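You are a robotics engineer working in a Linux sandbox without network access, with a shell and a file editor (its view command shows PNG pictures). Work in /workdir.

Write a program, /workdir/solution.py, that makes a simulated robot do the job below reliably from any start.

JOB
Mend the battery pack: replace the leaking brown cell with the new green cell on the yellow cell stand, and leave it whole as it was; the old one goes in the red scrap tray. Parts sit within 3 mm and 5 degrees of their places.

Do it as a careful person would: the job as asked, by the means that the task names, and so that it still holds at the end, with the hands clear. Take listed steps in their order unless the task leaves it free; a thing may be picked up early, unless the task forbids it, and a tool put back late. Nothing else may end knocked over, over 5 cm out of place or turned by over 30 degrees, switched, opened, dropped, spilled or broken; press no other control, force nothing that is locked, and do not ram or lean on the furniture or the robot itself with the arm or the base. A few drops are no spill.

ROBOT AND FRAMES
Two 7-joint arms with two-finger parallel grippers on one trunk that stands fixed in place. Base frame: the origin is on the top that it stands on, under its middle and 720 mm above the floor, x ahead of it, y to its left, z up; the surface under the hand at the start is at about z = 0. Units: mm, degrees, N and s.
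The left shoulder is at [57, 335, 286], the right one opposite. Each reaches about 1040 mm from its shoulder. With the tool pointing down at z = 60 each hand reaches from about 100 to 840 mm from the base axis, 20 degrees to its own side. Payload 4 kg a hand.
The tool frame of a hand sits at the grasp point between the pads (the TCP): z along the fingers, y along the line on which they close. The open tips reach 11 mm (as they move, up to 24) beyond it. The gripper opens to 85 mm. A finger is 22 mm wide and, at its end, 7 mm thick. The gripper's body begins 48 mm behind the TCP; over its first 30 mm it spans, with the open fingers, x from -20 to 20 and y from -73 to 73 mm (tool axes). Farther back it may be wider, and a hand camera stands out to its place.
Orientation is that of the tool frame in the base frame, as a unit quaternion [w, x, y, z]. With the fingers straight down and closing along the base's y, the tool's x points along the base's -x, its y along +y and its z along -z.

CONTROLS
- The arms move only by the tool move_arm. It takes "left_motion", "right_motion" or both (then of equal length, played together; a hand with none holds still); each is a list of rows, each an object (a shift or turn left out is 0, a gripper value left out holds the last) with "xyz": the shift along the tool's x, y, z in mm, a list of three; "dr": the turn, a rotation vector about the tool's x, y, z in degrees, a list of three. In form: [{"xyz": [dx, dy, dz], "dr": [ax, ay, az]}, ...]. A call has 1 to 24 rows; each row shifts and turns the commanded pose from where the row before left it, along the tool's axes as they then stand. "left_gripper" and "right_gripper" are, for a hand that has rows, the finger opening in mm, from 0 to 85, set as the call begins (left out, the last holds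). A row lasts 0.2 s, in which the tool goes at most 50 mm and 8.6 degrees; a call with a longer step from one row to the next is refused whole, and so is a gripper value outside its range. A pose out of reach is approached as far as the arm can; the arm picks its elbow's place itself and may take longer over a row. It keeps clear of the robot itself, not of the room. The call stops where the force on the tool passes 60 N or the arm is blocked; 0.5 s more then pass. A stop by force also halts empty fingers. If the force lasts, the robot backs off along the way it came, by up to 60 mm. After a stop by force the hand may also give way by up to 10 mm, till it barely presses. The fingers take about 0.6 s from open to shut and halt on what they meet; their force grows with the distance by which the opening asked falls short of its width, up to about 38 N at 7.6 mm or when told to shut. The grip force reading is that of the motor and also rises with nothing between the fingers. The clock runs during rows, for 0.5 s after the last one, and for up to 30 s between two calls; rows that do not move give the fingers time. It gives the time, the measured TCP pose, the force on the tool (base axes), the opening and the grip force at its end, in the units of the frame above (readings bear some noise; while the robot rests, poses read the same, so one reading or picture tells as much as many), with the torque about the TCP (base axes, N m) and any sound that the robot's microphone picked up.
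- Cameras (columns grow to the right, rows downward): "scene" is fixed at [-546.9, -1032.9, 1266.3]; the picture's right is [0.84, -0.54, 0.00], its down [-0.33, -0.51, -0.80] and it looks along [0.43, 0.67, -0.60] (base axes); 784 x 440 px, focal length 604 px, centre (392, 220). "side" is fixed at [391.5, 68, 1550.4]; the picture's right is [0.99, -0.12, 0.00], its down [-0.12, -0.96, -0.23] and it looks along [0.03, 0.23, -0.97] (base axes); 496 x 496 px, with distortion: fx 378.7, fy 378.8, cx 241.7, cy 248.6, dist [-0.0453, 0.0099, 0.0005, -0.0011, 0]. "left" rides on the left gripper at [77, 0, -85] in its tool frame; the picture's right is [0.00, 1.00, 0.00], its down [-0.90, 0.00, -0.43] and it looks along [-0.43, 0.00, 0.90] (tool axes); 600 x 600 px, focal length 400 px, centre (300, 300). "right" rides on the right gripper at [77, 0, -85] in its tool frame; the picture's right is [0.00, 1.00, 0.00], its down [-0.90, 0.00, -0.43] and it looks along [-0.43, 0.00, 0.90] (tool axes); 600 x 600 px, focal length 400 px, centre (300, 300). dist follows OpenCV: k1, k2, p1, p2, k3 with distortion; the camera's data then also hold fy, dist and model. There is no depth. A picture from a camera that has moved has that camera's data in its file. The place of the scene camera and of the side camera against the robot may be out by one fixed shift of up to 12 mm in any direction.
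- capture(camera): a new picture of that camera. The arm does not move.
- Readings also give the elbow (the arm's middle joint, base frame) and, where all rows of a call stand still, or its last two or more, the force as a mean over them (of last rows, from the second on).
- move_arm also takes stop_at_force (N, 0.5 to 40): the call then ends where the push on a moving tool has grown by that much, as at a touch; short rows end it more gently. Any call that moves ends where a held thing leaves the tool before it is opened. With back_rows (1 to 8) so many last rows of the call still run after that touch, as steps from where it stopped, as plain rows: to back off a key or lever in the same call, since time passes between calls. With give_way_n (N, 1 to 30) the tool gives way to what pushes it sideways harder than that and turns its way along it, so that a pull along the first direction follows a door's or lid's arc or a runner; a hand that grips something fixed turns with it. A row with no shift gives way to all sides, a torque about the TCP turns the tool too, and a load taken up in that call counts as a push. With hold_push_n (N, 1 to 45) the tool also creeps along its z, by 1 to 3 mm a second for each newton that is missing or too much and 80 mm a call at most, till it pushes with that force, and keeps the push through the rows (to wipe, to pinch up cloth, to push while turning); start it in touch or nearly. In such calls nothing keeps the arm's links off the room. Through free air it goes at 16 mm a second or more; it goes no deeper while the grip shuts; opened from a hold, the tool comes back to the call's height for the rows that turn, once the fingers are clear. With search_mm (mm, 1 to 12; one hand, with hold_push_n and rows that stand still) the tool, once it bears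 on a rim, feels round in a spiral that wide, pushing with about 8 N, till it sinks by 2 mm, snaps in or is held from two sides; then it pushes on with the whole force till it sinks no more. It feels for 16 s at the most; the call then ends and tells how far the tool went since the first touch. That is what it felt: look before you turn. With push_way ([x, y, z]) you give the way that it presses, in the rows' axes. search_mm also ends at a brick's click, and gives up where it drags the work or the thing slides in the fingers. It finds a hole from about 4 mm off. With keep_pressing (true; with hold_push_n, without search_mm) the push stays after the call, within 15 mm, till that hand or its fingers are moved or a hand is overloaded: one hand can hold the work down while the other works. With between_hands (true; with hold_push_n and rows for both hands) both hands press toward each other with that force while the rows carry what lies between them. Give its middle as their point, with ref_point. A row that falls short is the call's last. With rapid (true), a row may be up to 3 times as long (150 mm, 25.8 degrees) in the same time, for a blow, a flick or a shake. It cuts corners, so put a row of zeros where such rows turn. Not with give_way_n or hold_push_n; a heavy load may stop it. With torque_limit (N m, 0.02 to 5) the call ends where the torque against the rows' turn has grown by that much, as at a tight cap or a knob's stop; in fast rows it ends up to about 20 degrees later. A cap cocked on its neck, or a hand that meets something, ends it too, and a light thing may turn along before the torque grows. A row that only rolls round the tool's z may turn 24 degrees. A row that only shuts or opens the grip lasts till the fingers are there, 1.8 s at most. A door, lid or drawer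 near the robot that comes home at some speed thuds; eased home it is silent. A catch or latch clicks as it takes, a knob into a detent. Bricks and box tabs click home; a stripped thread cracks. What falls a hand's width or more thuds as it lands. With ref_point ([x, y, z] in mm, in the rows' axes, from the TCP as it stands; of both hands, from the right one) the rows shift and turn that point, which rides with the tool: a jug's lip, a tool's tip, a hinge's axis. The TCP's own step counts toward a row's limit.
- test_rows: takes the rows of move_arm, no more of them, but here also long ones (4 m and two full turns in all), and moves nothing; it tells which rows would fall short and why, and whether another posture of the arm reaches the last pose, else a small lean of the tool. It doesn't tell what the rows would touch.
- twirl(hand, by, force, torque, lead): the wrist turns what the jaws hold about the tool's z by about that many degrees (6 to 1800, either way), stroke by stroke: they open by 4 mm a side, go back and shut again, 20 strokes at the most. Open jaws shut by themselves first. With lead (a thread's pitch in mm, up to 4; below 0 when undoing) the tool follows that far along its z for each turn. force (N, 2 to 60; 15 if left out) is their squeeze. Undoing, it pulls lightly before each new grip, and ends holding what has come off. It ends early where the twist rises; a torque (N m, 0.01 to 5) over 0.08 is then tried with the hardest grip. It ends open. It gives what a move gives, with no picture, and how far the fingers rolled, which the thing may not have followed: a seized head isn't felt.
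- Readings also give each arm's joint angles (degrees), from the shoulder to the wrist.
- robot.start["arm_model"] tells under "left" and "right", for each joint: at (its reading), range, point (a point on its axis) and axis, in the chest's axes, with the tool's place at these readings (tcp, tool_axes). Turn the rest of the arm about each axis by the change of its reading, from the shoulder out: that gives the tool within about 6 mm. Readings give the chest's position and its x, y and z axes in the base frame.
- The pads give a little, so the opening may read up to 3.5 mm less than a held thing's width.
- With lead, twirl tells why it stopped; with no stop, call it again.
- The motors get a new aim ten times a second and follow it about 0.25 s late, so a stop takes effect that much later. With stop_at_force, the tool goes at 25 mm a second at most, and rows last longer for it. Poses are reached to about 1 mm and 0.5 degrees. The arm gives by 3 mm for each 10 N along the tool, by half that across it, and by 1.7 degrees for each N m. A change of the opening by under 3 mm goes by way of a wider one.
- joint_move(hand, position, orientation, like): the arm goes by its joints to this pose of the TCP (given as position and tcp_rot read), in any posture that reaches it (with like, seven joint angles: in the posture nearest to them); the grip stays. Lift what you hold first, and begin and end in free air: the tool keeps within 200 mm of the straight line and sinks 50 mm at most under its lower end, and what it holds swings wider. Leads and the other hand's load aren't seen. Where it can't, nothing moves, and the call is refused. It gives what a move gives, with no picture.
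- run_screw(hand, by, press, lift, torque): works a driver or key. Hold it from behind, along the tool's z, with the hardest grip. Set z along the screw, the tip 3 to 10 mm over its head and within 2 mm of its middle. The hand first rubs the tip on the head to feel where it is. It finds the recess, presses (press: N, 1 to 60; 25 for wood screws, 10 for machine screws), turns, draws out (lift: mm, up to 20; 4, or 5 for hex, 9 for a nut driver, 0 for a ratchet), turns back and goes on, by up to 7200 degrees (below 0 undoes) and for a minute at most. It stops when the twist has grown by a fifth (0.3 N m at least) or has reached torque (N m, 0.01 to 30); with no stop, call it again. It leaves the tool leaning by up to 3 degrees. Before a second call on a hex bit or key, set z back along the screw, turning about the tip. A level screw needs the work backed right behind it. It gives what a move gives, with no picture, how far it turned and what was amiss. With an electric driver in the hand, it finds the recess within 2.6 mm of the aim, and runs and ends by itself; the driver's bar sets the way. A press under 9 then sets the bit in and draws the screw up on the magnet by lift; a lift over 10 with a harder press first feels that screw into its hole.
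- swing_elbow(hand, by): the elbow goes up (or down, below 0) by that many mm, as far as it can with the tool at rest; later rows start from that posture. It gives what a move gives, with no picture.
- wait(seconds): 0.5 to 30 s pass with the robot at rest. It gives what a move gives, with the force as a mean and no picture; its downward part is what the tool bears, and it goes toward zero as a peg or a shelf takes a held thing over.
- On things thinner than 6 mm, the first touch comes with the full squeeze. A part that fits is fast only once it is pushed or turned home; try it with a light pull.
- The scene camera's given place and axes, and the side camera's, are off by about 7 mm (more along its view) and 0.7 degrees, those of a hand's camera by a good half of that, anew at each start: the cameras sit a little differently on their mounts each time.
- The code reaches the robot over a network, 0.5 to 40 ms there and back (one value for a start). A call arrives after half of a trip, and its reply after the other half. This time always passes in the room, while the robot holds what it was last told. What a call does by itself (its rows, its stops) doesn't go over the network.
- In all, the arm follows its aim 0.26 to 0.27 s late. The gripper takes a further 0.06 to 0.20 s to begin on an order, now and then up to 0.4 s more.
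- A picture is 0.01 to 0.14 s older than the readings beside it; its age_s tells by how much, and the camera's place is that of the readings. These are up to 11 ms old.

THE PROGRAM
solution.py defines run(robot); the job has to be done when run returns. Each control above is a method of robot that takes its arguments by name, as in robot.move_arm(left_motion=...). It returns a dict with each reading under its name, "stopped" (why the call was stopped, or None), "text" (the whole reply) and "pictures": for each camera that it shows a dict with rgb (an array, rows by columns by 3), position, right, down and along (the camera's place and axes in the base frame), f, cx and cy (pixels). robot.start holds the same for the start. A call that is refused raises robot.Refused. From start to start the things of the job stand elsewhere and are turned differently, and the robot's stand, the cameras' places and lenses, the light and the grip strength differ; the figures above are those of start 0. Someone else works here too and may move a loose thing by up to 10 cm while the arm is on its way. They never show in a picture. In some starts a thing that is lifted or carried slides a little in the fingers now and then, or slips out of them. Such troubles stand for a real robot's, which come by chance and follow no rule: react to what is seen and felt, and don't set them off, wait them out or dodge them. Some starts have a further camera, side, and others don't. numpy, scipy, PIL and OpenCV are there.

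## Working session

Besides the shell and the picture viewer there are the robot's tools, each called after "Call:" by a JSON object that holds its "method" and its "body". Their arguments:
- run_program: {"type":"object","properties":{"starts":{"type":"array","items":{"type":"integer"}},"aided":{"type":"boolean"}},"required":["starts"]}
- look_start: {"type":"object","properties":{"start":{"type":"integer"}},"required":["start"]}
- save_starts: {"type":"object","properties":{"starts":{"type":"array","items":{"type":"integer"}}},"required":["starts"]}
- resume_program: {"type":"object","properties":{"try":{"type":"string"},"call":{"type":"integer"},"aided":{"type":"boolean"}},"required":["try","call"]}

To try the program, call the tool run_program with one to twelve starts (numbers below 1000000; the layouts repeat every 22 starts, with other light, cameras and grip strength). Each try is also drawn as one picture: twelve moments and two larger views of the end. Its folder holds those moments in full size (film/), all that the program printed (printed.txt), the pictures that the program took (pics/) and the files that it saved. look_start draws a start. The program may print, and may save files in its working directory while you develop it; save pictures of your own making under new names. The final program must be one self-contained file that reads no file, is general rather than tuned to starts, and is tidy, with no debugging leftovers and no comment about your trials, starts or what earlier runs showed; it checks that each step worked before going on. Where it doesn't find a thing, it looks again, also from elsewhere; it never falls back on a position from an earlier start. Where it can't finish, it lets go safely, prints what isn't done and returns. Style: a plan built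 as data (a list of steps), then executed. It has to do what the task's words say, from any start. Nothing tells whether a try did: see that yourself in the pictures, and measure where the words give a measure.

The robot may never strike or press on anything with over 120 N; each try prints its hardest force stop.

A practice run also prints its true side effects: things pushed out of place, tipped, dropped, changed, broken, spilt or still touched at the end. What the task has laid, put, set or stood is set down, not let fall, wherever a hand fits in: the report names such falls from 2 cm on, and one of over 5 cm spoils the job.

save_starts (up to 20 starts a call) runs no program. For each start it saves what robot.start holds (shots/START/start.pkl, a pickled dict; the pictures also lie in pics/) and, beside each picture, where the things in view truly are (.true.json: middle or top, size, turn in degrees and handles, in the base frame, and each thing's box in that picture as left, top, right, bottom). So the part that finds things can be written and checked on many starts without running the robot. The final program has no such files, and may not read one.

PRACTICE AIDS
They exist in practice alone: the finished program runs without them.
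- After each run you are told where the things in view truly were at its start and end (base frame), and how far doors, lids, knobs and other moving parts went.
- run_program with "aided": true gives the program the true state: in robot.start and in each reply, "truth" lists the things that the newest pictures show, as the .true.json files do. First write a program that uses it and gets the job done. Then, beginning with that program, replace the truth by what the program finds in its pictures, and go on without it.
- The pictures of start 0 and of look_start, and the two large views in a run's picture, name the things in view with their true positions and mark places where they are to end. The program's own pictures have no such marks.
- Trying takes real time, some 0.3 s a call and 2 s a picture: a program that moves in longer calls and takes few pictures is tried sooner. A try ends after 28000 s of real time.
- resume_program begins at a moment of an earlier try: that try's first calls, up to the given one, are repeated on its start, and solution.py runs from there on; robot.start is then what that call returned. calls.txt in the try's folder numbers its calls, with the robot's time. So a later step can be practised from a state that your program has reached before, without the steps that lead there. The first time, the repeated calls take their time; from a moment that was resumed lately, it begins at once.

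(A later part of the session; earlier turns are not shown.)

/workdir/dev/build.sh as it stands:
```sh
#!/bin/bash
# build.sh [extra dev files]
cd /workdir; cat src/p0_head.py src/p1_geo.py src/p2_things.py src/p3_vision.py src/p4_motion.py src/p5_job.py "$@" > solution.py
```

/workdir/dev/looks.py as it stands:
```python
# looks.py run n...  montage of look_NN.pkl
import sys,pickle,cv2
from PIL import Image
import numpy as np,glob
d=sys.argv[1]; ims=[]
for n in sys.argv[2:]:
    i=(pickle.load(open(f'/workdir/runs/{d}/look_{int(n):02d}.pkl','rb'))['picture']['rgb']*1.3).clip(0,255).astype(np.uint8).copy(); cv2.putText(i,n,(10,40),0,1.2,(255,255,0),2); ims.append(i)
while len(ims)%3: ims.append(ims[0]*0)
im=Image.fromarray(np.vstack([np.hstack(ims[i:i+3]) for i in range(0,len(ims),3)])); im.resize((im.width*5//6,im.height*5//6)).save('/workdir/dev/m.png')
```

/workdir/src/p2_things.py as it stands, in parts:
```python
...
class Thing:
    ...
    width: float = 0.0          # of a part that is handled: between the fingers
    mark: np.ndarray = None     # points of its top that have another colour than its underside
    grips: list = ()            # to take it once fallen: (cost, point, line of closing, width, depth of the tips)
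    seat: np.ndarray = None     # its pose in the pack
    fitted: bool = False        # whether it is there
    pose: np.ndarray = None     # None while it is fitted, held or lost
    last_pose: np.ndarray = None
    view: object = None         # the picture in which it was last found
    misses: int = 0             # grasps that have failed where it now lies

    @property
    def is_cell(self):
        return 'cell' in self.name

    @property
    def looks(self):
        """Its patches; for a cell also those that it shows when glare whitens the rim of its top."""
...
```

```bash
cd /workdir; sed -i 's/# grasps that have failed where it now lies/# grasps of it that have failed in a row/' src/p2_things.py; dev/build.sh dev/dbg.py dev/rdrop.py; (timeout 550 python dev/fake.py 0 2 5 8 12 2>&1 | cut -c1-160 > /tmp/f1.txt) & (timeout 550 python dev/fake.py 1 3 14 16 19 2>&1 | cut -c1-160 > /tmp/f2.txt); wait; cat /tmp/f1.txt /tmp/f2.txt | tail -50
```

```text
0 cpu22 sim283 c143 p37 m225 hold56 l^cover:0 v315,-200l0t0h94 r^board:0 v90,150l0t0h114 r^old:13 v36,-198l49t62h103 r^new:0 v149,43l0t0h102 r^board:0 v155,65l0
2 cpu28 sim335 c168 p41 m243 hold44 l^cover:12 v40,125l12t0h102 r^board:0 v215,250l0t0h114 r^old:13 v36,-198l49t62h109 r^new:45 v390,-125l45t0h45 r^new:0 v175,1
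5 cpu19 sim275 c145 p37 m253 hold44 l^cover:0 v365,-150l0t0h104 r^board:0 v215,75l0t0h114 r^old:25 v36,-198l37t62h107 r^new:25 v122,38l25t0h102 r^board:0 v121,6
8 cpu21 sim323 c158 p37 m253 hold44 l^cover:0 v315,-250l0t0h123 r^board:0 v215,150l0t0h114 r^old:13 v36,-198l49t62h109 r^new:13 v148,56l13t0h102 r^board:0 v132,
12 cpu26 sim392 c201 p45 m262 hold44 l^cover:12 v340,-225l12t0h97 r^board:0 v390,-325l0t0h146 r^old:13 v36,-198l49t62h107 r^new:35 v231,-328l35t90h45 r^new:55 v
1 cpu21 sim297 c152 p37 m171 hold44 l^cover:0 v315,-250l0t0h96 r^board:0 v90,150l0t0h127 r^old:25 v36,-198l37t62h102 r^new:13 v124,10l13t0h108 r^board:0 v132,31
3 cpu23 sim276 c149 p37 m254 hold44 l^cover:12 v340,-225l12t0h104 r^board:0 v90,125l0t0h114 r^old:13 v36,-198l49t62h103 r^new:0 v175,164l0t0h102 r^board:0 v174,
14 cpu22 sim304 c156 p37 m262 hold44 l^cover:12 v365,-175l12t0h108 r^board:0 v15,150l0t0h114 r^old:13 v36,-198l49t62h118 r^new:13 v113,89l13t0h102 r^board:0 v10
16 cpu19 sim288 c149 p37 m262 hold32 l^cover:24 v340,-175l24t0h93 r^board:0 v190,25l0t0h114 r^old:13 v36,-198l49t62h104 r^new:0 v95,158l0t0h102 r^board:0 v118,1
19 cpu19 sim290 c149 p37 m272 hold44 l^cover:0 v340,-225l0t0h102 r^board:0 v115,100l0t0h114 r^old:13 v36,-198l49t62h108 r^new:0 v200,29l0t0h102 r^board:0 v202,5
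```

Call:
{"method": "run_program", "body": {"starts": [2235,2259,2265,2260,2269,2270,2271,2272,2273,2274,2275,2276], "aided": true}}

```text
start 2235: the program ran to its end; ended at 327 s after 150 calls; force stops 0; side effects: bp leaking was dropped, not set down; picture: runs/045_start2235/film.png
truly, at the start (base frame, mm): battery pack case middle [150.0, 27.0, 39.0], turned -126.0 degrees; green cell middle [322.0, -89.0, 33.0], turned 21.0 degrees; pack cover middle [161.0, 41.0, 61.0], turned -126.0 degrees; red scrap tray top [60.0, -170.0, 3.0], turned -90.0 degrees; leaflet middle [389.0, 172.0, 133.0], turned -103.0 degrees; yellow cell stand middle [180.0, -125.0, 10.0], turned -90.0 degrees
truly, at the end (base frame, mm): battery pack case middle [150.0, 27.0, 39.0], turned -126.0 degrees; green cell middle [188.0, 78.0, 37.0], turned -126.0 degrees; green cell middle [174.0, 60.0, 37.0], turned -126.0 degrees; green cell middle [161.0, 41.0, 37.0], turned -126.0 degrees; green cell middle [322.0, -89.0, 33.0], turned 21.0 degrees; green cell middle [133.0, 4.0, 37.0], turned -126.0 degrees; blue contact board middle [119.0, 148.0, 7.0], turned -119.0 degrees; pack cover middle [316.0, -225.0, 31.0], turned -150.0 degrees; red scrap tray top [60.0, -170.0, 3.0], turned -90.0 degrees; alcohol bottle cap middle [280.0, -660.0, 117.0], turned 90.0 degrees; parts washing cup middle [320.0, -560.0, 25.0], turned 90.0 degrees; cleaning alcohol bottle middle [280.0, -660.0, 58.0], turned 90.0 degrees; dusting brush middle [148.0, -515.0, 4.0], turned 10.0 degrees; blackened fuse middle [150.0, -400.0, 3.0], turned 100.0 degrees
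truly, parts that move: spares drawer slides from 0 (shut) to 280 (open) mm: 0 at the start, 0 to 0 on the way, 0 at the end; tool drawer slides from 0 (shut) to 280 (open) mm: 0 at the start, 0 to 0 on the way, 0 at the end
take the contact board off: the right arm has lost the board
put the leaking cell in the scrap tray: the right arm has lost the old cell
put the leaking cell in the scrap tray: no grasp takes the old cell to its place
put the leaking cell in the scrap tray: the old cell is not where it was
put the leaking cell in the scrap tray: the old cell is hemmed in
put the leaking cell in the scrap tray: the old cell is hemmed in
put the leaking cell in the scrap tray: the old cell is hemmed in
put the leaking cell in the scrap tray: the old cell is hemmed in
put the leaking cell in the scrap tray: the old cell is hemmed in
Not done: put the leaking cell in the scrap tray; fit the new cell; see that the pack holds five green cells; fit the contact board; fit the cover; press the cover home and try it; take the hands away

start 2259: the program ran to its end; ended at 433 s after 218 calls; force stops 0; side effects: none; picture: runs/045_start2259/film.png
truly, at the start (base frame, mm): battery pack case middle [168.0, 194.0, 39.0], turned -35.0 degrees; green cell middle [182.0, 85.0, 33.0], turned 146.0 degrees; pack cover middle [154.0, 204.0, 61.0], turned -35.0 degrees; red scrap tray top [60.0, -170.0, 3.0], turned -90.0 degrees; leaflet middle [392.0, 91.0, 133.0], turned -87.0 degrees; soldering station switch middle [764.0, 669.0, 47.0], slid to 0.0 (shut 0.0, open 8.0); soldering station plug middle [774.0, 500.0, 20.0], turned 90.0 degrees; soldering station middle [788.0, 635.0, 12.0], turned -180.0 degrees; soldering heat dial middle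 [808.0, 667.0, 48.0], turned to 0.0 degrees (shut 0.0, open 120.0); soldering station cord middle [818.0, 516.0, 38.0]; yellow cell stand middle [180.0, -125.0, 10.0], turned -90.0 degrees
truly, at the end (base frame, mm): battery pack case middle [169.0, 196.0, 39.0], turned -34.0 degrees; pack cover middle [154.0, 206.0, 61.0], turned -34.0 degrees; leaking brown cell middle [53.0, -188.0, 12.0], turned -42.0 degrees; red scrap tray top [60.0, -171.0, 3.0], turned -90.0 degrees; alcohol bottle cap middle [280.0, -660.0, 117.0], turned 90.0 degrees; parts washing cup middle [320.0, -560.0, 25.0], turned 90.0 degrees; cleaning alcohol bottle middle [280.0, -660.0, 58.0], turned 90.0 degrees; dusting brush middle [148.0, -515.0, 4.0], turned 10.0 degrees; blackened fuse middle [150.0, -400.0, 3.0], turned 100.0 degrees
truly, parts that move: soldering station switch slides from 0 (shut) to 8 (open) mm: 0 at the start, 0 to 0 on the way, 0 at the end; soldering heat dial turns from 0 (shut) to 120 (open) degrees: 0 at the start, 0 to 0 on the way, 0 at the end; spares drawer slides from 0 (shut) to 280 (open) mm: 0 at the start, 0 to 0 on the way, 0 at the end; tool drawer slides from 0 (shut) to 280 (open) mm: 0 at the start, 0 to 0 on the way, 0 at the end
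fit the cover: the right arm has lost the cover
The pack is mended.

start 2265: the program ran to its end; ended at 797 s after 409 calls; force stops 0; side effects: none; picture: runs/045_start2265/film.png
truly, at the start (base frame, mm): battery pack case middle [197.0, 172.0, 39.0], turned -94.0 degrees; green cell middle [99.0, 68.0, 33.0], turned 54.0 degrees; pack cover middle [198.0, 189.0, 61.0], turned -94.0 degrees; red scrap tray top [60.0, -170.0, 3.0], turned -90.0 degrees; leaflet middle [353.0, 186.0, 133.0], turned -88.0 degrees; yellow cell stand middle [180.0, -125.0, 10.0], turned -90.0 degrees; red scrap tray middle [60.0, -170.0, 12.0], turned -90.0 degrees; soldering station plug middle [774.0, 500.0, 20.0], turned 90.0 degrees
truly, at the end (base frame, mm): battery pack case middle [196.0, 170.0, 39.0], turned -94.0 degrees; green cell middle [195.0, 164.0, 37.0], turned 9.0 degrees; pack cover middle [197.0, 188.0, 61.0], turned -94.0 degrees; leaking brown cell middle [56.0, -191.0, 12.0], turned -40.0 degrees; red scrap tray top [60.0, -170.0, 3.0], turned -90.0 degrees; alcohol bottle cap middle [280.0, -660.0, 117.0], turned 90.0 degrees; parts washing cup middle [320.0, -560.0, 25.0], turned 90.0 degrees; cleaning alcohol bottle middle [280.0, -660.0, 58.0], turned 90.0 degrees; dusting brush middle [148.0, -515.0, 4.0], turned 10.0 degrees; blackened fuse middle [150.0, -400.0, 3.0], turned 100.0 degrees
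truly, parts that move: spares drawer slides from 0 (shut) to 280 (open) mm: 0 at the start, 0 to 0 on the way, 0 at the end; tool drawer slides from 0 (shut) to 280 (open) mm: 0 at the start, 0 to 0 on the way, 0 at the end
take the cover off: the left arm has lost the cover
fit the new cell: the right arm has lost the new cell
fit the new cell: the right arm has lost the new cell
fit the new cell: the right arm has lost the new cell
fit the new cell: the right arm has lost the new cell
fit the new cell: the right arm has lost the new cell
The pack is mended.

start 2260: the program ran to its end; ended at 670 s after 310 calls; force stops 0; side effects: none; picture: runs/045_start2260/film.png
truly, at the start (base frame, mm): battery pack case middle [101.0, 159.0, 39.0], turned -175.0 degrees; green cell middle [234.0, 111.0, 33.0], turned -27.0 degrees; pack cover middle [118.0, 160.0, 61.0], turned -175.0 degrees; red scrap tray top [60.0, -170.0, 3.0], turned -90.0 degrees; leaflet middle [402.0, 185.0, 133.0], turned -87.0 degrees; yellow cell stand middle [180.0, -125.0, 10.0], turned -90.0 degrees
truly, at the end (base frame, mm): battery pack case middle [101.0, 159.0, 39.0], turned -175.0 degrees; green cell middle [165.0, 164.0, 37.0], turned -175.0 degrees; green cell middle [142.0, 162.0, 37.0], turned -175.0 degrees; green cell middle [119.0, 160.0, 37.0], turned -175.0 degrees; green cell middle [96.0, 159.0, 37.0], turned 30.0 degrees; green cell middle [73.0, 157.0, 37.0], turned -175.0 degrees; blue contact board middle [248.0, -285.0, 7.0], turned 124.0 degrees; pack cover middle [315.0, -200.0, 31.0], turned 60.0 degrees; leaking brown cell middle [49.0, -184.0, 12.0], turned 143.0 degrees; red scrap tray top [60.0, -170.0, 3.0], turned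 -90.0 degrees; alcohol bottle cap middle [280.0, -660.0, 117.0], turned 90.0 degrees; parts washing cup middle [320.0, -560.0, 25.0], turned 90.0 degrees; cleaning alcohol bottle middle [280.0, -660.0, 58.0], turned 90.0 degrees; dusting brush middle [148.0, -515.0, 4.0], turned 10.0 degrees; blackened fuse middle [150.0, -400.0, 3.0], turned 100.0 degrees
truly, parts that move: spares drawer slides from 0 (shut) to 280 (open) mm: 0 at the start, 0 to 0 on the way, 0 at the end; tool drawer slides from 0 (shut) to 280 (open) mm: 0 at the start, 0 to 0 on the way, 0 at the end
fit the new cell: the right arm has lost the new cell
fit the new cell: the fingers met something on their way to the new cell
fit the new cell: the fingers met something on their way to the new cell
fit the contact board: the right arm has lost the board
fit the contact board: the fingers shut to 0 mm instead of on the board
fit the contact board: the right hand cannot reach a free place
fit the contact board: the right hand cannot reach a free place
fit the contact board: the right hand cannot reach a free place
fit the contact board: the right hand cannot reach a free place
fit the contact board: the right hand cannot reach a free place
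fit the contact board: the right hand cannot reach a free place
Not done: fit the contact board; fit the cover; press the cover home and try it; take the hands away

start 2269: the program ran to its end; ended at 327 s after 187 calls; force stops 0; side effects: none; picture: runs/045_start2269/film.png
truly, at the start (base frame, mm): battery pack case middle [175.0, 170.0, 39.0], turned -88.0 degrees; green cell middle [209.0, -7.0, 33.0], turned -6.0 degrees; pack cover middle [174.0, 187.0, 61.0], turned -88.0 degrees; red scrap tray top [60.0, -170.0, 3.0], turned -90.0 degrees; leaflet middle [400.0, 99.0, 133.0], turned -90.0 degrees; yellow cell stand middle [180.0, -125.0, 10.0], turned -90.0 degrees
truly, at the end (base frame, mm): battery pack case middle [174.0, 171.0, 39.0], turned -88.0 degrees; pack cover middle [173.0, 188.0, 61.0], turned -88.0 degrees; leaking brown cell middle [49.0, -181.0, 12.0], turned 145.0 degrees; red scrap tray top [59.0, -170.0, 3.0], turned -90.0 degrees; alcohol bottle cap middle [280.0, -660.0, 117.0], turned 90.0 degrees; parts washing cup middle [320.0, -560.0, 25.0], turned 90.0 degrees; cleaning alcohol bottle middle [280.0, -660.0, 58.0], turned 90.0 degrees; dusting brush middle [148.0, -515.0, 4.0], turned 10.0 degrees; blackened fuse middle [150.0, -400.0, 3.0], turned 100.0 degrees
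truly, parts that move: spares drawer slides from 0 (shut) to 280 (open) mm: 0 at the start, 0 to 0 on the way, 0 at the end; tool drawer slides from 0 (shut) to 280 (open) mm: 0 at the start, 0 to 0 on the way, 0 at the end
The pack is mended.

start 2270: the program ran to its end; ended at 706 s after 339 calls; force stops 0; side effects: none; picture: runs/045_start2270/film.png
truly, at the start (base frame, mm): battery pack case middle [116.0, 212.0, 39.0], turned -15.0 degrees; green cell middle [124.0, -107.0, 33.0], turned -178.0 degrees; pack cover middle [99.0, 217.0, 61.0], turned -15.0 degrees; red scrap tray top [129.0, 7.0, 3.0], turned 95.0 degrees; leaflet middle [383.0, 181.0, 133.0], turned -84.0 degrees; red scrap tray middle [129.0, 7.0, 12.0], turned 95.0 degrees; yellow cell stand middle [180.0, -125.0, 10.0], turned -90.0 degrees
truly, at the end (base frame, mm): battery pack case middle [117.0, 214.0, 39.0], turned -15.0 degrees; green cell middle [122.0, 213.0, 37.0], turned -22.0 degrees; pack cover middle [100.0, 219.0, 61.0], turned -15.0 degrees; leaking brown cell middle [113.0, 0.0, 12.0], turned 170.0 degrees; red scrap tray top [129.0, 7.0, 3.0], turned 95.0 degrees; parts washing cup middle [320.0, -560.0, 25.0], turned 90.0 degrees; dusting brush middle [148.0, -515.0, 4.0], turned 10.0 degrees; blackened fuse middle [150.0, -400.0, 3.0], turned 100.0 degrees
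truly, parts that move: spares drawer slides from 0 (shut) to 280 (open) mm: 0 at the start, 0 to 0 on the way, 0 at the end
take the cover off: the left arm has lost the cover
fit the new cell: the right arm has lost the new cell
fit the contact board: the fingers shut to 0 mm instead of on the board
fit the contact board: no grasp takes the board to its place
The pack is mended.

start 2271: the program ran to its end; ended at 353 s after 165 calls; force stops 0; side effects: bp leaking was dropped, not set down; picture: runs/045_start2271/film.png
truly, at the start (base frame, mm): battery pack case middle [121.0, 44.0, 39.0], turned -88.0 degrees; green cell middle [153.0, -203.0, 33.0], turned -57.0 degrees; pack cover middle [121.0, 61.0, 61.0], turned -88.0 degrees; red scrap tray top [60.0, -170.0, 3.0], turned -90.0 degrees; leaflet middle [393.0, 188.0, 133.0], turned -78.0 degrees; yellow cell stand middle [180.0, -125.0, 10.0], turned -90.0 degrees
truly, at the end (base frame, mm): battery pack case middle [122.0, 43.0, 39.0], turned -88.0 degrees; green cell middle [120.0, 107.0, 37.0], turned -88.0 degrees; green cell middle [121.0, 84.0, 37.0], turned -88.0 degrees; green cell middle [122.0, 61.0, 37.0], turned -88.0 degrees; green cell middle [153.0, -203.0, 33.0], turned -57.0 degrees; green cell middle [123.0, 15.0, 37.0], turned -88.0 degrees; blue contact board middle [339.0, -275.0, 7.0], turned -150.0 degrees; pack cover middle [290.0, 27.0, 31.0], turned -66.0 degrees; red scrap tray top [60.0, -170.0, 3.0], turned -90.0 degrees; alcohol bottle cap middle [280.0, -660.0, 117.0], turned 90.0 degrees; parts washing cup middle [320.0, -560.0, 25.0], turned 90.0 degrees; cleaning alcohol bottle middle [280.0, -660.0, 58.0], turned 90.0 degrees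; dusting brush middle [148.0, -515.0, 4.0], turned 10.0 degrees; blackened fuse middle [150.0, -400.0, 3.0], turned 100.0 degrees
truly, parts that move: spares drawer slides from 0 (shut) to 280 (open) mm: 0 at the start, 0 to 0 on the way, 0 at the end; tool drawer slides from 0 (shut) to 280 (open) mm: 0 at the start, 0 to 0 on the way, 0 at the end
take the cover off: the left arm has lost the cover
put the leaking cell in the scrap tray: the right arm has lost the old cell
put the leaking cell in the scrap tray: no grasp takes the old cell to its place
put the leaking cell in the scrap tray: the old cell is hemmed in
put the leaking cell in the scrap tray: the old cell is hemmed in
put the leaking cell in the scrap tray: the old cell is hemmed in
put the leaking cell in the scrap tray: the old cell is hemmed in
put the leaking cell in the scrap tray: the old cell is hemmed in
put the leaking cell in the scrap tray: the old cell is hemmed in
Not done: put the leaking cell in the scrap tray; fit the new cell; see that the pack holds five green cells; fit the contact board; fit the cover; press the cover home and try it; take the hands away

start 2272: the program ran to its end; ended at 585 s after 294 calls; force stops 0; side effects: none; picture: runs/045_start2272/film.png
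truly, at the start (base frame, mm): battery pack case middle [111.0, 196.0, 39.0], turned -20.0 degrees; green cell middle [120.0, -105.0, 33.0], turned -9.0 degrees; pack cover middle [95.0, 202.0, 61.0], turned -20.0 degrees; red scrap tray top [168.0, 29.0, 3.0], turned 172.0 degrees; leaflet middle [408.0, 66.0, 133.0], turned -91.0 degrees; red scrap tray middle [168.0, 29.0, 12.0], turned 172.0 degrees; soldering station switch middle [764.0, 669.0, 47.0], slid to 0.0 (shut 0.0, open 8.0); yellow cell stand middle [180.0, -125.0, 10.0], turned -90.0 degrees; soldering station plug middle [774.0, 500.0, 20.0], turned 90.0 degrees; soldering station middle [788.0, 635.0, 12.0], turned -180.0 degrees; soldering heat dial middle [808.0, 667.0, 48.0], turned to 0.0 degrees (shut 0.0, open 120.0); soldering station cord middle [818.0, 516.0, 38.0]
truly, at the end (base frame, mm): battery pack case middle [111.0, 197.0, 39.0], turned -20.0 degrees; green cell middle [116.0, 195.0, 37.0], turned -111.0 degrees; pack cover middle [95.0, 203.0, 61.0], turned -20.0 degrees; leaking brown cell middle [151.0, 41.0, 12.0], turned 82.0 degrees; red scrap tray top [168.0, 29.0, 3.0], turned 172.0 degrees; parts washing cup middle [320.0, -560.0, 25.0], turned 90.0 degrees; dusting brush middle [148.0, -515.0, 4.0], turned 10.0 degrees; blackened fuse middle [150.0, -400.0, 3.0], turned 100.0 degrees
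truly, parts that move: soldering station switch slides from 0 (shut) to 8 (open) mm: 0 at the start, 0 to 0 on the way, 0 at the end; soldering heat dial turns from 0 (shut) to 120 (open) degrees: 0 at the start, 0 to 0 on the way, 0 at the end; spares drawer slides from 0 (shut) to 280 (open) mm: 0 at the start, 0 to 0 on the way, 0 at the end
fit the new cell: the right arm has lost the new cell
fit the cover: the right arm has lost the cover
The pack is mended.

start 2273: the program ran to its end; ended at 423 s after 237 calls; force stops 0; side effects: none; picture: runs/045_start2273/film.png
truly, at the start (base frame, mm): battery pack case middle [187.0, 126.0, 39.0], turned -97.0 degrees; green cell middle [202.0, -196.0, 33.0], turned -131.0 degrees; pack cover middle [189.0, 143.0, 61.0], turned -97.0 degrees; red scrap tray top [60.0, -170.0, 3.0], turned -90.0 degrees; leaflet middle [363.0, 210.0, 133.0], turned -86.0 degrees; soldering station plug middle [774.0, 500.0, 20.0], turned 90.0 degrees; yellow cell stand middle [180.0, -125.0, 10.0], turned -90.0 degrees; soldering station cord middle [818.0, 516.0, 38.0]; soldering station switch middle [764.0, 669.0, 47.0], slid to 0.0 (shut 0.0, open 8.0); soldering station middle [788.0, 635.0, 12.0], turned -180.0 degrees
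truly, at the end (base frame, mm): battery pack case middle [189.0, 128.0, 39.0], turned -96.0 degrees; pack cover middle [191.0, 145.0, 61.0], turned -96.0 degrees; leaking brown cell middle [66.0, -170.0, 12.0], turned 0.0 degrees; red scrap tray top [60.0, -170.0, 3.0], turned -90.0 degrees; alcohol bottle cap middle [280.0, -660.0, 117.0], turned 90.0 degrees; parts washing cup middle [320.0, -560.0, 25.0], turned 90.0 degrees; cleaning alcohol bottle middle [280.0, -660.0, 58.0], turned 90.0 degrees; dusting brush middle [148.0, -515.0, 4.0], turned 10.0 degrees; blackened fuse middle [150.0, -400.0, 3.0], turned 100.0 degrees
truly, parts that move: soldering station switch slides from 0 (shut) to 8 (open) mm: 0 at the start, 0 to 0 on the way, 0 at the end; spares drawer slides from 0 (shut) to 280 (open) mm: 0 at the start, 0 to 0 on the way, 0 at the end; tool drawer slides from 0 (shut) to 280 (open) mm: 0 at the start, 0 to 0 on the way, 0 at the end
put the leaking cell in the scrap tray: the right arm has lost the old cell
fit the cover: the right arm has lost the cover
The pack is mended.

start 2274: the program ran to its end; ended at 511 s after 270 calls; force stops 0; side effects: none; picture: runs/045_start2274/film.png
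truly, at the start (base frame, mm): battery pack case middle [144.0, 59.0, 39.0], turned -45.0 degrees; green cell middle [101.0, 212.0, 33.0], turned -91.0 degrees; pack cover middle [132.0, 72.0, 61.0], turned -45.0 degrees; red scrap tray top [60.0, -170.0, 3.0], turned -90.0 degrees; leaflet middle [406.0, 78.0, 133.0], turned -107.0 degrees; yellow cell stand middle [180.0, -125.0, 10.0], turned -90.0 degrees
truly, at the end (base frame, mm): battery pack case middle [145.0, 61.0, 39.0], turned -45.0 degrees; green cell middle [149.0, 58.0, 37.0], turned 5.0 degrees; pack cover middle [133.0, 74.0, 61.0], turned -46.0 degrees; leaking brown cell middle [53.0, -188.0, 12.0], turned -41.0 degrees; red scrap tray top [60.0, -170.0, 3.0], turned -90.0 degrees; alcohol bottle cap middle [280.0, -660.0, 117.0], turned 90.0 degrees; parts washing cup middle [320.0, -560.0, 25.0], turned 90.0 degrees; cleaning alcohol bottle middle [280.0, -660.0, 58.0], turned 90.0 degrees; dusting brush middle [148.0, -515.0, 4.0], turned 10.0 degrees; blackened fuse middle [150.0, -400.0, 3.0], turned 100.0 degrees
truly, parts that move: spares drawer slides from 0 (shut) to 280 (open) mm: 0 at the start, 0 to 0 on the way, 0 at the end; tool drawer slides from 0 (shut) to 280 (open) mm: 0 at the start, 0 to 0 on the way, 0 at the end
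find the things on the bench: not found: new cell
fit the new cell: the right arm has lost the new cell
The pack is mended.

start 2275: the program ran to its end; ended at 505 s after 258 calls; force stops 0; side effects: none; picture: runs/045_start2275/film.png
truly, at the start (base frame, mm): battery pack case middle [166.0, 158.0, 39.0], turned -40.0 degrees; green cell middle [217.0, -28.0, 33.0], turned -65.0 degrees; pack cover middle [152.0, 170.0, 61.0], turned -40.0 degrees; red scrap tray top [60.0, -170.0, 3.0], turned -90.0 degrees; leaflet middle [383.0, 78.0, 133.0], turned -87.0 degrees; yellow cell stand middle [180.0, -125.0, 10.0], turned -90.0 degrees; soldering station switch middle [764.0, 669.0, 47.0], slid to 0.0 (shut 0.0, open 8.0); soldering station plug middle [774.0, 500.0, 20.0], turned 90.0 degrees
truly, at the end (base frame, mm): battery pack case middle [164.0, 161.0, 39.0], turned -40.0 degrees; green cell middle [168.0, 157.0, 37.0], turned -158.0 degrees; pack cover middle [151.0, 172.0, 61.0], turned -40.0 degrees; leaking brown cell middle [51.0, -184.0, 12.0], turned -39.0 degrees; red scrap tray top [60.0, -170.0, 3.0], turned -90.0 degrees; parts washing cup middle [320.0, -560.0, 25.0], turned 90.0 degrees; cleaning alcohol bottle middle [280.0, -660.0, 58.0], turned 90.0 degrees; dusting brush middle [148.0, -515.0, 4.0], turned 10.0 degrees
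truly, parts that move: soldering station switch slides from 0 (shut) to 8 (open) mm: 0 at the start, 0 to 0 on the way, 0 at the end; spares drawer slides from 0 (shut) to 280 (open) mm: 0 at the start, 0 to 0 on the way, 0 at the end; tool drawer slides from 0 (shut) to 280 (open) mm: 0 at the start, 0 to 0 on the way, 0 at the end
fit the new cell: the right arm has lost the new cell
The pack is mended.

start 2276: the program ran to its end; ended at 749 s after 384 calls; force stops 0; side effects: none; picture: runs/045_start2276/film.png
truly, at the start (base frame, mm): battery pack case middle [115.0, 178.0, 39.0], turned -128.0 degrees; green cell middle [193.0, 14.0, 33.0], turned 151.0 degrees; pack cover middle [126.0, 192.0, 61.0], turned -128.0 degrees; red scrap tray top [60.0, -170.0, 3.0], turned -90.0 degrees; leaflet middle [359.0, 84.0, 133.0], turned -94.0 degrees; yellow cell stand middle [180.0, -125.0, 10.0], turned -90.0 degrees
truly, at the end (base frame, mm): battery pack case middle [115.0, 179.0, 39.0], turned -128.0 degrees; pack cover middle [126.0, 193.0, 61.0], turned -128.0 degrees; leaking brown cell middle [51.0, -182.0, 12.0], turned -38.0 degrees; red scrap tray top [60.0, -170.0, 3.0], turned -90.0 degrees; alcohol bottle cap middle [280.0, -660.0, 117.0], turned 90.0 degrees; parts washing cup middle [320.0, -560.0, 25.0], turned 90.0 degrees; cleaning alcohol bottle middle [280.0, -660.0, 58.0], turned 90.0 degrees; dusting brush middle [148.0, -515.0, 4.0], turned 10.0 degrees; blackened fuse middle [150.0, -400.0, 3.0], turned 100.0 degrees
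truly, parts that move: spares drawer slides from 0 (shut) to 280 (open) mm: 0 at the start, 0 to 0 on the way, 0 at the end
take the cover off: the right arm finds no clear way
fit the new cell: the right arm has lost the new cell
fit the new cell: the right arm has lost the new cell
fit the contact board: the right arm has lost the board
The pack is mended.
```

```bash
cd /workdir; for s in 2235 2271; do echo "=========== $s"; cut -c1-200 runs/045_start$s/log.txt | grep -A28 "DROPPED ('old" ; done; echo ======= 2260; cut -c1-200 runs/045_start2260/log.txt | grep -A60 "DROPPED ('new"
```

```text
=========== 2235
  DROPPED ('old cell', 1, 1, 10, -9, 0) [104.  -18.7 123.3]
put the leaking cell in the scrap tray: the right arm has lost the old cell
  #21 pack 0.98 n209 [150.1  26.6  39. ] err [ 0.1 -0.4 -0. ] yaw -126.3/-126.0 tilt 0.0/0
  #22 old cell 0.48 n34 [66.4 27.   9. ] err [ 0.4 -0.   0. ] yaw 93.1/3.0 tilt 90.0/90
== put the leaking cell in the scrap tray t203 c104 mem279
  #23 pack 0.98 n272 [150.3  26.7  39. ] err [ 0.3 -0.3  0. ] yaw -126.2/-126.0 tilt 0.0/0
  #24 old cell 0.63 n19 [64.1 31.4 32.5] err [ 0.1 28.4 23.5] yaw 1.4/-2.0 tilt 180.0/90
put the leaking cell in the scrap tray: no grasp takes the old cell to its place
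  #25 pack 0.97 n268 [150.3  26.5  39. ] err [ 0.3 -0.5 -0. ] yaw -126.2/-126.0 tilt 0.0/0
== put the leaking cell in the scrap tray t238 c118 mem284
  #26 old cell NOT SEEN
put the leaking cell in the scrap tray: the old cell is not where it was
  #27 pack 0.99 n197 [149.9  26.9  39. ] err [-0.1 -0.1 -0. ] yaw -126.2/-126.0 tilt 0.0/0
  #28 old cell NOT SEEN
  #29 old cell NOT SEEN
  #30 old cell 0.47 n16 [ 64.7 -16.2  32.5] err [  0.7 -19.2  23.5] yaw -14.7/-2.0 tilt 180.0/90
== put the leaking cell in the scrap tray t267 c133 mem302
put the leaking cell in the scrap tray: the old cell is hemmed in
  #31 pack 0.99 n299 [150.3  27.2  39. ] err [ 0.3  0.2 -0. ] yaw -126.3/-126.0 tilt 0.0/0
== put the leaking cell in the scrap tray t278 c135 mem303
put the leaking cell in the scrap tray: the old cell is hemmed in
  #32 pack 0.91 n205 [150.5  27.   39. ] err [ 0.5 -0.  -0. ] yaw -126.3/-126.0 tilt 0.0/0
== put the leaking cell in the scrap tray t290 c138 mem303
put the leaking cell in the scrap tray: the old cell is hemmed in
  #33 pack 0.94 n219 [150.7  26.9  39. ] err [ 0.7 -0.1 -0. ] yaw -126.3/-126.0 tilt 0.0/0
== put the leaking cell in the scrap tray t302 c141 mem303
put the leaking cell in the scrap tray: the old cell is hemmed in
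  #34 pack 0.97 n222 [150.3  27.7  39. ] err [ 0.3  0.7 -0. ] yaw -126.3/-126.0 tilt 0.0/0
== put the leaking cell in the scrap tray t314 c144 mem303
=========== 2271
  DROPPED ('old cell', 1, 1, 10, -18, 0) [124.2  17.9 106.6]
put the leaking cell in the scrap tray: the right arm has lost the old cell
  #21 pack 0.99 n197 [121.9  43.6  39. ] err [-0.1  0.6  0. ] yaw -88.1/-88.0 tilt 0.0/0
  #22 old cell NOT SEEN
  #23 old cell NOT SEEN
  #24 old cell NOT SEEN
  #25 old cell 0.56 n15 [ 73.4 -18.2   9. ] err [ 15.4 -17.2   0. ] yaw 132.0/-138.0 tilt 90.0/90
== put the leaking cell in the scrap tray t219 c109 mem336
  #26 pack 0.99 n274 [122.4  43.6  39. ] err [0.4 0.6 0. ] yaw -88.0/-88.0 tilt 0.0/0
  #27 old cell NOT SEEN
  #28 old cell NOT SEEN
  #29 old cell NOT SEEN
  #30 old cell 0.53 n23 [55.3 21.2  9. ] err [1.3 1.2 0. ] yaw 133.2/-130.0 tilt 90.0/90
put the leaking cell in the scrap tray: no grasp takes the old cell to its place
  #31 pack 0.97 n244 [122.1  43.   39. ] err [0.1 0.  0. ] yaw -88.1/-88.0 tilt 0.0/0
== put the leaking cell in the scrap tray t294 c142 mem336
put the leaking cell in the scrap tray: the old cell is hemmed in
  #32 pack 1.00 n195 [122.4  43.6  39. ] err [0.4 0.6 0. ] yaw -88.1/-88.0 tilt 0.0/0
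== put the leaking cell in the scrap tray t302 c144 mem336
put the leaking cell in the scrap tray: the old cell is hemmed in
  #33 pack 0.99 n184 [122.3  43.3  39. ] err [0.3 0.3 0. ] yaw -88.1/-88.0 tilt 0.0/0
== put the leaking cell in the scrap tray t313 c147 mem336
put the leaking cell in the scrap tray: the old cell is hemmed in
  #34 pack 0.99 n146 [122.   43.7  39. ] err [-0.   0.7  0. ] yaw -88.0/-88.0 tilt 0.0/0
== put the leaking cell in the scrap tray t324 c151 mem336
put the leaking cell in the scrap tray: the old cell is hemmed in
  #35 pack 0.95 n199 [122.2  43.7  39. ] err [0.2 0.7 0. ] yaw -88.1/-88.0 tilt 0.0/0
== put the leaking cell in the scrap tray t333 c154 mem336
put the leaking cell in the scrap tray: the old cell is hemmed in
======= 2260
  DROPPED ('new cell', 1, 2, 7, 2, 0) [ 94.9 158.9  91.4]
fit the new cell: the right arm has lost the new cell
  #26 pack 1.00 n200 [100.4 158.9  39. ] err [ 0.4 -0.1  0. ] yaw -175.1/-175.0 tilt 0.0/0
  #27 new cell 0.93 n67 [174.5  87.7   9. ] err [0.5 0.7 0. ] yaw -7.5/-97.0 tilt 90.0/90
== fit the new cell t240 c126 mem277
  #28 new cell 1.00 n102 [173.8  86.8   9. ] err [-0.2 -0.2  0. ] yaw -7.1/-97.0 tilt 90.0/90
  #29 new cell 0.50 n73 [173.1  87.1   9. ] err [-0.9  0.1  0. ] yaw -7.5/-98.0 tilt 90.0/90
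   t261 c135 right [173.5  87.8  26.5] F[ 0.3 -0.7  0.8] gap 79.4 touch
fit the new cell: the fingers met something on their way to the new cell
  #30 pack 0.97 n254 [100.6 158.6  39. ] err [ 0.6 -0.4  0. ] yaw -175.2/-175.0 tilt 0.0/0
== fit the new cell t274 c139 mem277
  #31 new cell 0.99 n81 [173.8  86.9   9. ] err [-0.2 -0.1  0. ] yaw -7.4/-98.0 tilt 90.0/90
  #32 new cell 0.56 n81 [173.4  87.3   9. ] err [-0.6  0.3  0. ] yaw 172.7/-98.0 tilt 90.0/90
   t299 c147 right [173.8  87.6  26.9] F[0.5 0.1 0.5] gap 79.4 touch
fit the new cell: the fingers met something on their way to the new cell
  #33 pack 0.97 n293 [100.5 158.6  39. ] err [ 0.5 -0.4  0. ] yaw -175.2/-175.0 tilt 0.0/0
== fit the new cell t311 c151 mem277
  #34 new cell 0.99 n81 [173.8  87.1   9. ] err [-0.2  0.1  0. ] yaw 172.7/-98.0 tilt 90.0/90
  #35 pack 0.98 n250 [100.4 158.5  39. ] err [ 0.4 -0.5  0. ] yaw -175.3/-175.0 tilt 0.0/0
  #36 new cell 1.00 n65 [240.6  73.2   9. ] err [-0.4  0.2  0. ] yaw 171.1/-99.0 tilt 90.0/90
  #37 new cell 0.91 n78 [241.   72.6   9. ] err [ 0.  -0.4  0. ] yaw 170.9/-99.0 tilt 90.0/90
  #38 new cell 1.00 n138 [240.6  72.9   9. ] err [-0.4 -0.1  0. ] yaw 171.2/-99.0 tilt 90.0/90
   grasp right new cell gap 65.5 tcp [241.   77.6  22.8] lean 20 F[-0.2 -0.   0.3]
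  #39 held new cell 1.00 n143 d [ 0.  0.  0.  0. -0.  0.] [240.1  73.2  53.1] err [0.1 0.2 0.1] yaw -99.6/-99.0 tilt 89.8/90
  #40 held new cell 1.00 n142 d [ 0.  0.  0.  0. -0.  0.] [ 290.  -175.6   53.7] err [-0.   0.4  2.7] yaw 165.1/61.0 tilt 90.2/90
   t398 c185 right [ 290.6 -174.4   25.9] F[-0.7 -0.7  0. ] gap 64.9 touch
  #41 new cell 0.91 n98 [ 289.5 -175.5    9. ] err [-0.5  0.5  0. ] yaw -30.2/60.0 tilt 90.0/90
  #42 new cell 1.00 n116 [ 289.4 -175.4    9. ] err [-0.6  0.6  0. ] yaw -30.1/60.0 tilt 90.0/90
   grasp right new cell gap 17.9 tcp [ 309.4 -187.1   27.4] lean 35 F[ 0.  -0.1  0.3]
  #43 held new cell 0.97 n72 d [0. 0. 0. 0. 0. 0.] [ 289.4 -175.2   55.1] err [-0.6 -0.2  0.1] yaw 66.8/60.0 tilt 90.0/90
  #44 held new cell 0.95 n70 d [0. 0. 0. 0. 0. 0.] [ 315.4 -224.8   77.7] err [ 0.4  0.2 -0.3] yaw 90.0/-67.0 tilt 0.1/0
   t437 c204 right [ 315.2 -206.2   55.4] F[ 0.4 -0.1 -0.3] gap 17.9 touch
  #45 new cell 1.00 n40 [ 315.1 -224.4   32.5] err [ 0.1 -0.4 -0.5] yaw 88.7/-67.0 tilt 0.0/0
  #46 new cell 0.94 n85 [ 315.1 -224.2   32.5] err [ 0.1 -0.2 -0.5] yaw 88.8/-67.0 tilt 0.0/0
   grasp right new cell gap 17.7 tcp [ 314.8 -224.8   62.5] lean 0 F[-0.1 -0.1  0.4]
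  #47 held new cell 0.94 n85 d [-0.  0.  0.  0.  0. -0.] [ 315.2 -223.8   78. ] err [ 0.2  0.2 -0. ] yaw 87.6/-67.0 tilt 0.1/0
  #48 held new cell 1.00 n90 d [-0.  0.  0.  0.  0. -0.] [101.9  68.3 164.4] err [-0.1 -0.7  0.4] yaw -175.1/31.0 tilt 0.1/0
  #48 pack 0.98 n219 [100.7 158.5  39. ] err [ 0.7 -0.5  0. ] yaw -175.3/-175.0 tilt 0.0/0
   seat [ 95.8 158.1  66.5]
   t471 c223 right [ 95.8 158.5  66.5] F[-0.2 -1.1 -0.2] gap 17.7 touch
  #49 pack 0.99 n291 [101. 159.  39.] err [0. 0. 0.] yaw -175.3/-175.0 tilt 0.0/0
  #49 new cell 1.00 n29 [ 95.8 158.6  36.7] err [-0.2 -0.4 -0.3] yaw -175.3/30.0 tilt 0.0/0
== see that the pack holds five green cells t475 c227 mem280
  #50 pack 0.98 n325 [101.1 159.2  39. ] err [ 0.1  0.2 -0. ] yaw -175.3/-175.0 tilt 0.0/0
== fit the contact board t477 c229 mem280
  #51 board 0.95 n172 [ 339.9 -126.6    7. ] err [-0.1 -0.6  0. ] yaw 150.1/150.0 tilt 0.0/0
  #52 board 0.95 n226 [ 340.3 -126.5    7. ] err [ 0.3 -0.5 -0. ] yaw 150.2/150.0 tilt 0.0/0
   grasp right board gap 16.1 tcp [ 340.  -126.2   27. ] lean 0 F[-0.3 -0.2 -0.2]
  #53 held board 0.99 n169 d [-0.  0.  0. -0. -0.  0.] [ 340.4 -126.7   52.8] err [ 0.4 -0.7 -0.2] yaw 149.7/150.0 tilt 0.2/0
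  DROPPED ('board', 2, 2, -16, 2, 0) [ 94.4  88.5 102.2]
fit the contact board: the right arm has lost the board
  #54 pack 0.98 n278 [101.4 158.9  39. ] err [ 0.4 -0.1 -0. ] yaw -175.2/-175.0 tilt 0.0/0
  #55 board 0.58 n67 [87.3 24.8  7. ] err [-1.7 -3.2 -0. ] yaw 150.4/150.0 tilt 0.0/180
== fit the contact board t517 c249 mem304
  #56 board 0.85 n128 [89.  28.9  7. ] err [-0.   0.9  0. ] yaw 150.4/150.0 tilt 180.0/180
  #57 cover 0.83 n504 [140.2  50.2  31. ] err [ 5.2 -1.8 -0. ] yaw 156.7/157.0 tilt 0.0/0
  #58 cover 0.86 n489 [135.1  52.3  31. ] err [ 0.1  0.3 -0. ] yaw 156.7/157.0 tilt 0.0/0
   grasp right cover gap 42.1 tcp [135.2  52.8  56.8] lean 0 F[ 0.1 -0.   0.2]
  #59 held cover 0.83 n460 d [ 0. -0.  0.  0.  0.  0.] [135.1  52.   76.8] err [-0.9 -0.  -0.2] yaw 156.6/157.0 tilt 0.1/0
  #60 held cover 0.96 n536 d [ 0. -0.  0.  0.  0.  0.] [ 314.4 -200.1   75.7] err [ 0.4 -0.1 -0.3] yaw 60.0/60.0 tilt 0.2/0
   t569 c268 right [ 315.2 -199.8   56.8] F[-0.2 -0.8  0.2] gap 42.1 touch
```

```bash
cd /workdir; cut -c1-200 runs/045_start2260/log.txt | tail -28; echo; cut -c1-200 runs/045_start2270/log.txt | grep -B8 -A22 "shut to 0"; echo; cut -c1-200 runs/045_start2274/log.txt | head -40; python dev/looks.py 045_start2235 22 24 26 28 30 31
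```

```text
== fit the contact board t517 c249 mem304
  #56 board 0.85 n128 [89.  28.9  7. ] err [-0.   0.9  0. ] yaw 150.4/150.0 tilt 180.0/180
  #57 cover 0.83 n504 [140.2  50.2  31. ] err [ 5.2 -1.8 -0. ] yaw 156.7/157.0 tilt 0.0/0
  #58 cover 0.86 n489 [135.1  52.3  31. ] err [ 0.1  0.3 -0. ] yaw 156.7/157.0 tilt 0.0/0
   grasp right cover gap 42.1 tcp [135.2  52.8  56.8] lean 0 F[ 0.1 -0.   0.2]
  #59 held cover 0.83 n460 d [ 0. -0.  0.  0.  0.  0.] [135.1  52.   76.8] err [-0.9 -0.  -0.2] yaw 156.6/157.0 tilt 0.1/0
  #60 held cover 0.96 n536 d [ 0. -0.  0.  0.  0.  0.] [ 314.4 -200.1   75.7] err [ 0.4 -0.1 -0.3] yaw 60.0/60.0 tilt 0.2/0
   t569 c268 right [ 315.2 -199.8   56.8] F[-0.2 -0.8  0.2] gap 42.1 touch
  #61 board 0.99 n181 [88.9 28.5  7. ] err [-0.1  0.5  0. ] yaw 150.4/150.0 tilt 180.0/180
  #62 board 0.91 n109 [89.3 27.8  7. ] err [ 0.3 -0.2  0. ] yaw 150.1/150.0 tilt 180.0/180
   grasp right board gap 23.6 tcp [140.   -1.1  27. ] lean 45 F[ 0.2 -0.1 -0.1]
  #63 held board 0.23 n12 d [ 0.  0.  0.  0. -0.  0.] [89.6 27.6 52.2] err [ 0.6 -0.4  0.2] yaw 150.3/150.0 tilt 179.6/180
  #64 held board 0.35 n16 d [-3.6  0.   7.6 -0.  11.2  0. ] [ 210.4 -223.8  116.2] err [-6.6 12.2  0.2] yaw 120.5/124.0 tilt 68.2/80
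fit the contact board: the fingers shut to 0 mm instead of on the board
== fit the contact board t637 c300 mem359
fit the contact board: the right hand cannot reach a free place
== fit the contact board t637 c300 mem359
fit the contact board: the right hand cannot reach a free place
== fit the contact board t637 c300 mem359
fit the contact board: the right hand cannot reach a free place
== fit the contact board t637 c300 mem359
fit the contact board: the right hand cannot reach a free place
== fit the contact board t637 c300 mem359
fit the contact board: the right hand cannot reach a free place
== fit the contact board t637 c300 mem359
fit the contact board: the right hand cannot reach a free place
   t662 c301 right [ 233.  -262.9  124.2] F[-0.5  0.   0.8] gap 23.6 touch
Not done: fit the contact board; fit the cover; press the cover home and try it; take the hands away

   t361 c171 right [120.9 211.7  66.4] F[ 0.9 -0.4  0. ] gap 17.9 touch
  #36 pack 0.96 n232 [116.  212.7  39. ] err [ 0.  -0.3  0. ] yaw -15.0/-15.0 tilt 0.0/0
  #36 new cell 1.00 n29 [120.7 211.7  36.4] err [-0.3 -0.3 -0.6] yaw -15.0/-22.0 tilt 0.0/0
== see that the pack holds five green cells t366 c175 mem375
  #37 pack 0.98 n301 [115.9 212.9  39. ] err [-0.1 -0.1  0. ] yaw -14.9/-15.0 tilt 0.0/0
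== fit the contact board t381 c180 mem375
  #38 board 0.83 n151 [ 14.2 150.8   7. ] err [ 0.2 -0.2  0. ] yaw -30.1/-30.0 tilt 0.0/0
  #39 board 1.00 n230 [ 14.4 150.3   7. ] err [ 0.4 -0.7  0. ] yaw -30.2/-30.0 tilt 0.0/0
fit the contact board: the fingers shut to 0 mm instead of on the board
  #40 pack 0.99 n241 [116.  213.2  39. ] err [-0.   0.2  0. ] yaw -15.1/-15.0 tilt 0.0/0
== fit the contact board t415 c194 mem375
  #41 board 0.89 n140 [-1.7 83.1  7. ] err [ 0.3  0.1 -0. ] yaw -29.6/-30.0 tilt 0.0/0
  #42 board 0.96 n220 [-3.  83.6  7. ] err [-1.   0.6 -0. ] yaw -29.9/-30.0 tilt 0.0/0
   grasp right board gap 16.2 tcp [-10.1  87.6  29.9] lean 24 F[0.1 0.1 0.1]
  #43 held board 0.91 n138 d [ 0.  0. -0.  0. -0.  0.] [-3.5 84.2 51.9] err [-0.5  0.2 -0.1] yaw -30.0/-30.0 tilt 0.1/0
  #44 held board 0.99 n151 d [ 0.  0. -0.  0. -0.  0.] [ 339.8 -300.1   51.7] err [ 0.8 -0.1 -0.3] yaw -150.1/-150.0 tilt 0.0/0
   t455 c214 right [ 347.3 -295.5   29.7] F[0.2 0.5 0.4] gap 16.2 touch
fit the contact board: no grasp takes the board to its place
  #45 pack 0.88 n315 [116.3 213.3  39. ] err [0.3 0.3 0. ] yaw -15.0/-15.0 tilt 0.0/0
== fit the contact board t470 c222 mem375
  #46 board 1.00 n147 [ 340.2 -299.     7. ] err [0.2 1.  0. ] yaw -149.9/-150.0 tilt 0.0/0
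  #47 board 0.85 n198 [ 339.6 -299.7    7. ] err [-0.4  0.3  0. ] yaw -150.0/-150.0 tilt 0.0/0
   grasp right board gap 16.2 tcp [ 339.5 -299.7   27.9] lean 0 F[0.  0.2 0.1]
  #48 held board 0.83 n142 d [ 0.  0. -0. -0. -0. -0.] [ 339.2 -299.4   52. ] err [-0.8 -0.4 -0. ] yaw -149.9/-150.0 tilt 0.2/0
  #49 held board 0.99 n170 d [ 0.  0. -0. -0. -0. -0.] [ 81.2 150.4 138.8] err [ 0.2  0.4 -0.2] yaw -15.2/-15.0 tilt 0.1/0
  #49 pack 0.91 n277 [116.4 213.1  39. ] err [0.4 0.1 0. ] yaw -15.1/-15.0 tilt 0.0/0
   seat [ 99.6 217.6  96.9]
   t503 c240 right [ 99.9 217.6  96.9] F[-0.8 -0.8  0.7] gap 16.2 touch
  #50 pack 0.87 n374 [116.  213.2  39. ] err [-0.   0.2  0. ] yaw -15.1/-15.0 tilt 0.0/0
  #50 board 0.81 n158 [ 99.5 217.6  76.6] err [-0.5 -0.4  0.6] yaw -15.1/-15.0 tilt 0.0/0
== fit the cover t508 c245 mem375

  drops [('new cell', 1, 1, -1, 6, 0)]
== raise the hands t0 c0 mem96
== find the things on the bench t4 c4 mem96
  #1 leaflet 0.99 n160 [418.4  81.5 130.8] err [12.4  3.5 -2.2] yaw -17.3/-107.0 tilt 28.8/0
  #1 pack 0.75 n272 [151.1  63.3  39. ] err [7.1 4.3 0. ] yaw -44.8/-45.0 tilt 0.0/0
  #1 tray 1.00 n125 [  68.1 -170.8    3. ] err [ 8.1 -0.8  0. ] yaw 90.3/-90.0 tilt 0.0/None
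  #1 stand 1.00 n59 [ 189.5 -123.2   10. ] err [9.5 1.8 0. ] yaw 0.1/-90.0 tilt 0.0/0
  #1 new cell NOT SEEN
  #2 new cell NOT SEEN
  #3 new cell NOT SEEN
  #4 new cell NOT SEEN
  #5 new cell NOT SEEN
  #6 new cell NOT SEEN
  #7 new cell NOT SEEN
find the things on the bench: not found: new cell
  #8 pack 0.91 n579 [138.2  56.   39. ] err [-5.8 -3.   0. ] yaw -45.0/-45.0 tilt 0.0/0
  #9 new cell NOT SEEN
  #10 new cell NOT SEEN
  #11 new cell 0.71 n20 [103.7 203.7  32.5] err [ 2.7 -8.3 -0.5] yaw -1.4/-91.0 tilt 0.0/0
== find the things on the bench t71 c38 mem232
== calibrate the hand camera t78 c42 mem256
  #14 pack 0.92 n498 [151.7  61.6  39. ] err [7.7 2.6 0. ] yaw -44.8/-45.0 tilt 0.0/0
  #15 pack 0.82 n567 [150.8  61.3  39. ] err [6.8 2.3 0. ] yaw -44.8/-45.0 tilt 0.0/0
  #16 pack 0.86 n604 [148.   53.5  39. ] err [ 4.  -5.5  0. ] yaw -45.0/-45.0 tilt 0.0/0
  #17 pack 0.87 n553 [139.9  53.9  39. ] err [-4.1 -5.1  0. ] yaw -45.0/-45.0 tilt 0.0/0
  #18 pack 0.94 n676 [139.5  54.5  39. ] err [-4.5 -4.5  0. ] yaw -44.8/-45.0 tilt 0.0/0
  #18 leaflet 0.93 n153 [412.9  76.8 130.8] err [ 6.9 -1.2 -2.2] yaw -17.4/-107.0 tilt 28.8/0
  #18 tray 0.99 n126 [  60.8 -169.8    3. ] err [0.8 0.2 0. ] yaw 90.3/-90.0 tilt 0.0/None
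  #18 stand 0.98 n58 [ 181.3 -125.2   10. ] err [ 1.3 -0.2  0. ] yaw 0.2/-90.0 tilt 0.0/0
  #18 new cell 0.72 n21 [100.5 210.9  32.5] err [-0.5 -1.1 -0.5] yaw 1.5/-91.0 tilt 0.0/0
  mount right [-2.66, -5.86, 0.17, 0.16, -0.11, 0.14] [144.4  59.3  39. ] err [0.4 0.3 0. ] yaw -45.0/-45.0 tilt 0.0/0
== look at the new cell t99 c53 mem300
  #19 new cell 1.00 n40 [100.6 211.4  32.5] err [-0.4 -0.6 -0.5] yaw -12.6/-91.0 tilt 0.0/0
== take the cover off t106 c55 mem300
  #20 pack 0.89 n646 [144.6  59.4  39. ] err [0.6 0.4 0. ] yaw -45.0/-45.0 tilt 0.0/0
  #21 pack 0.96 n580 [142.5  60.5  39. ] err [-1.5  1.5  0. ] yaw -45.4/-45.0 tilt 0.0/0
   grasp left cover gap 41.9 tcp [131.9  71.9  87.5] lean 0 F[ 0.2 -0.1 -0.1]
   t141 c72 right [209.1  -0.4  47.8] F[-0.1 -0.5  0.4] gap 0.2 touch
   t145 c74 left [131.4  71.5  98.7] F[-0.8 -0.8  0.1] gap 41.9  heard: pop
   weight 0.46
```

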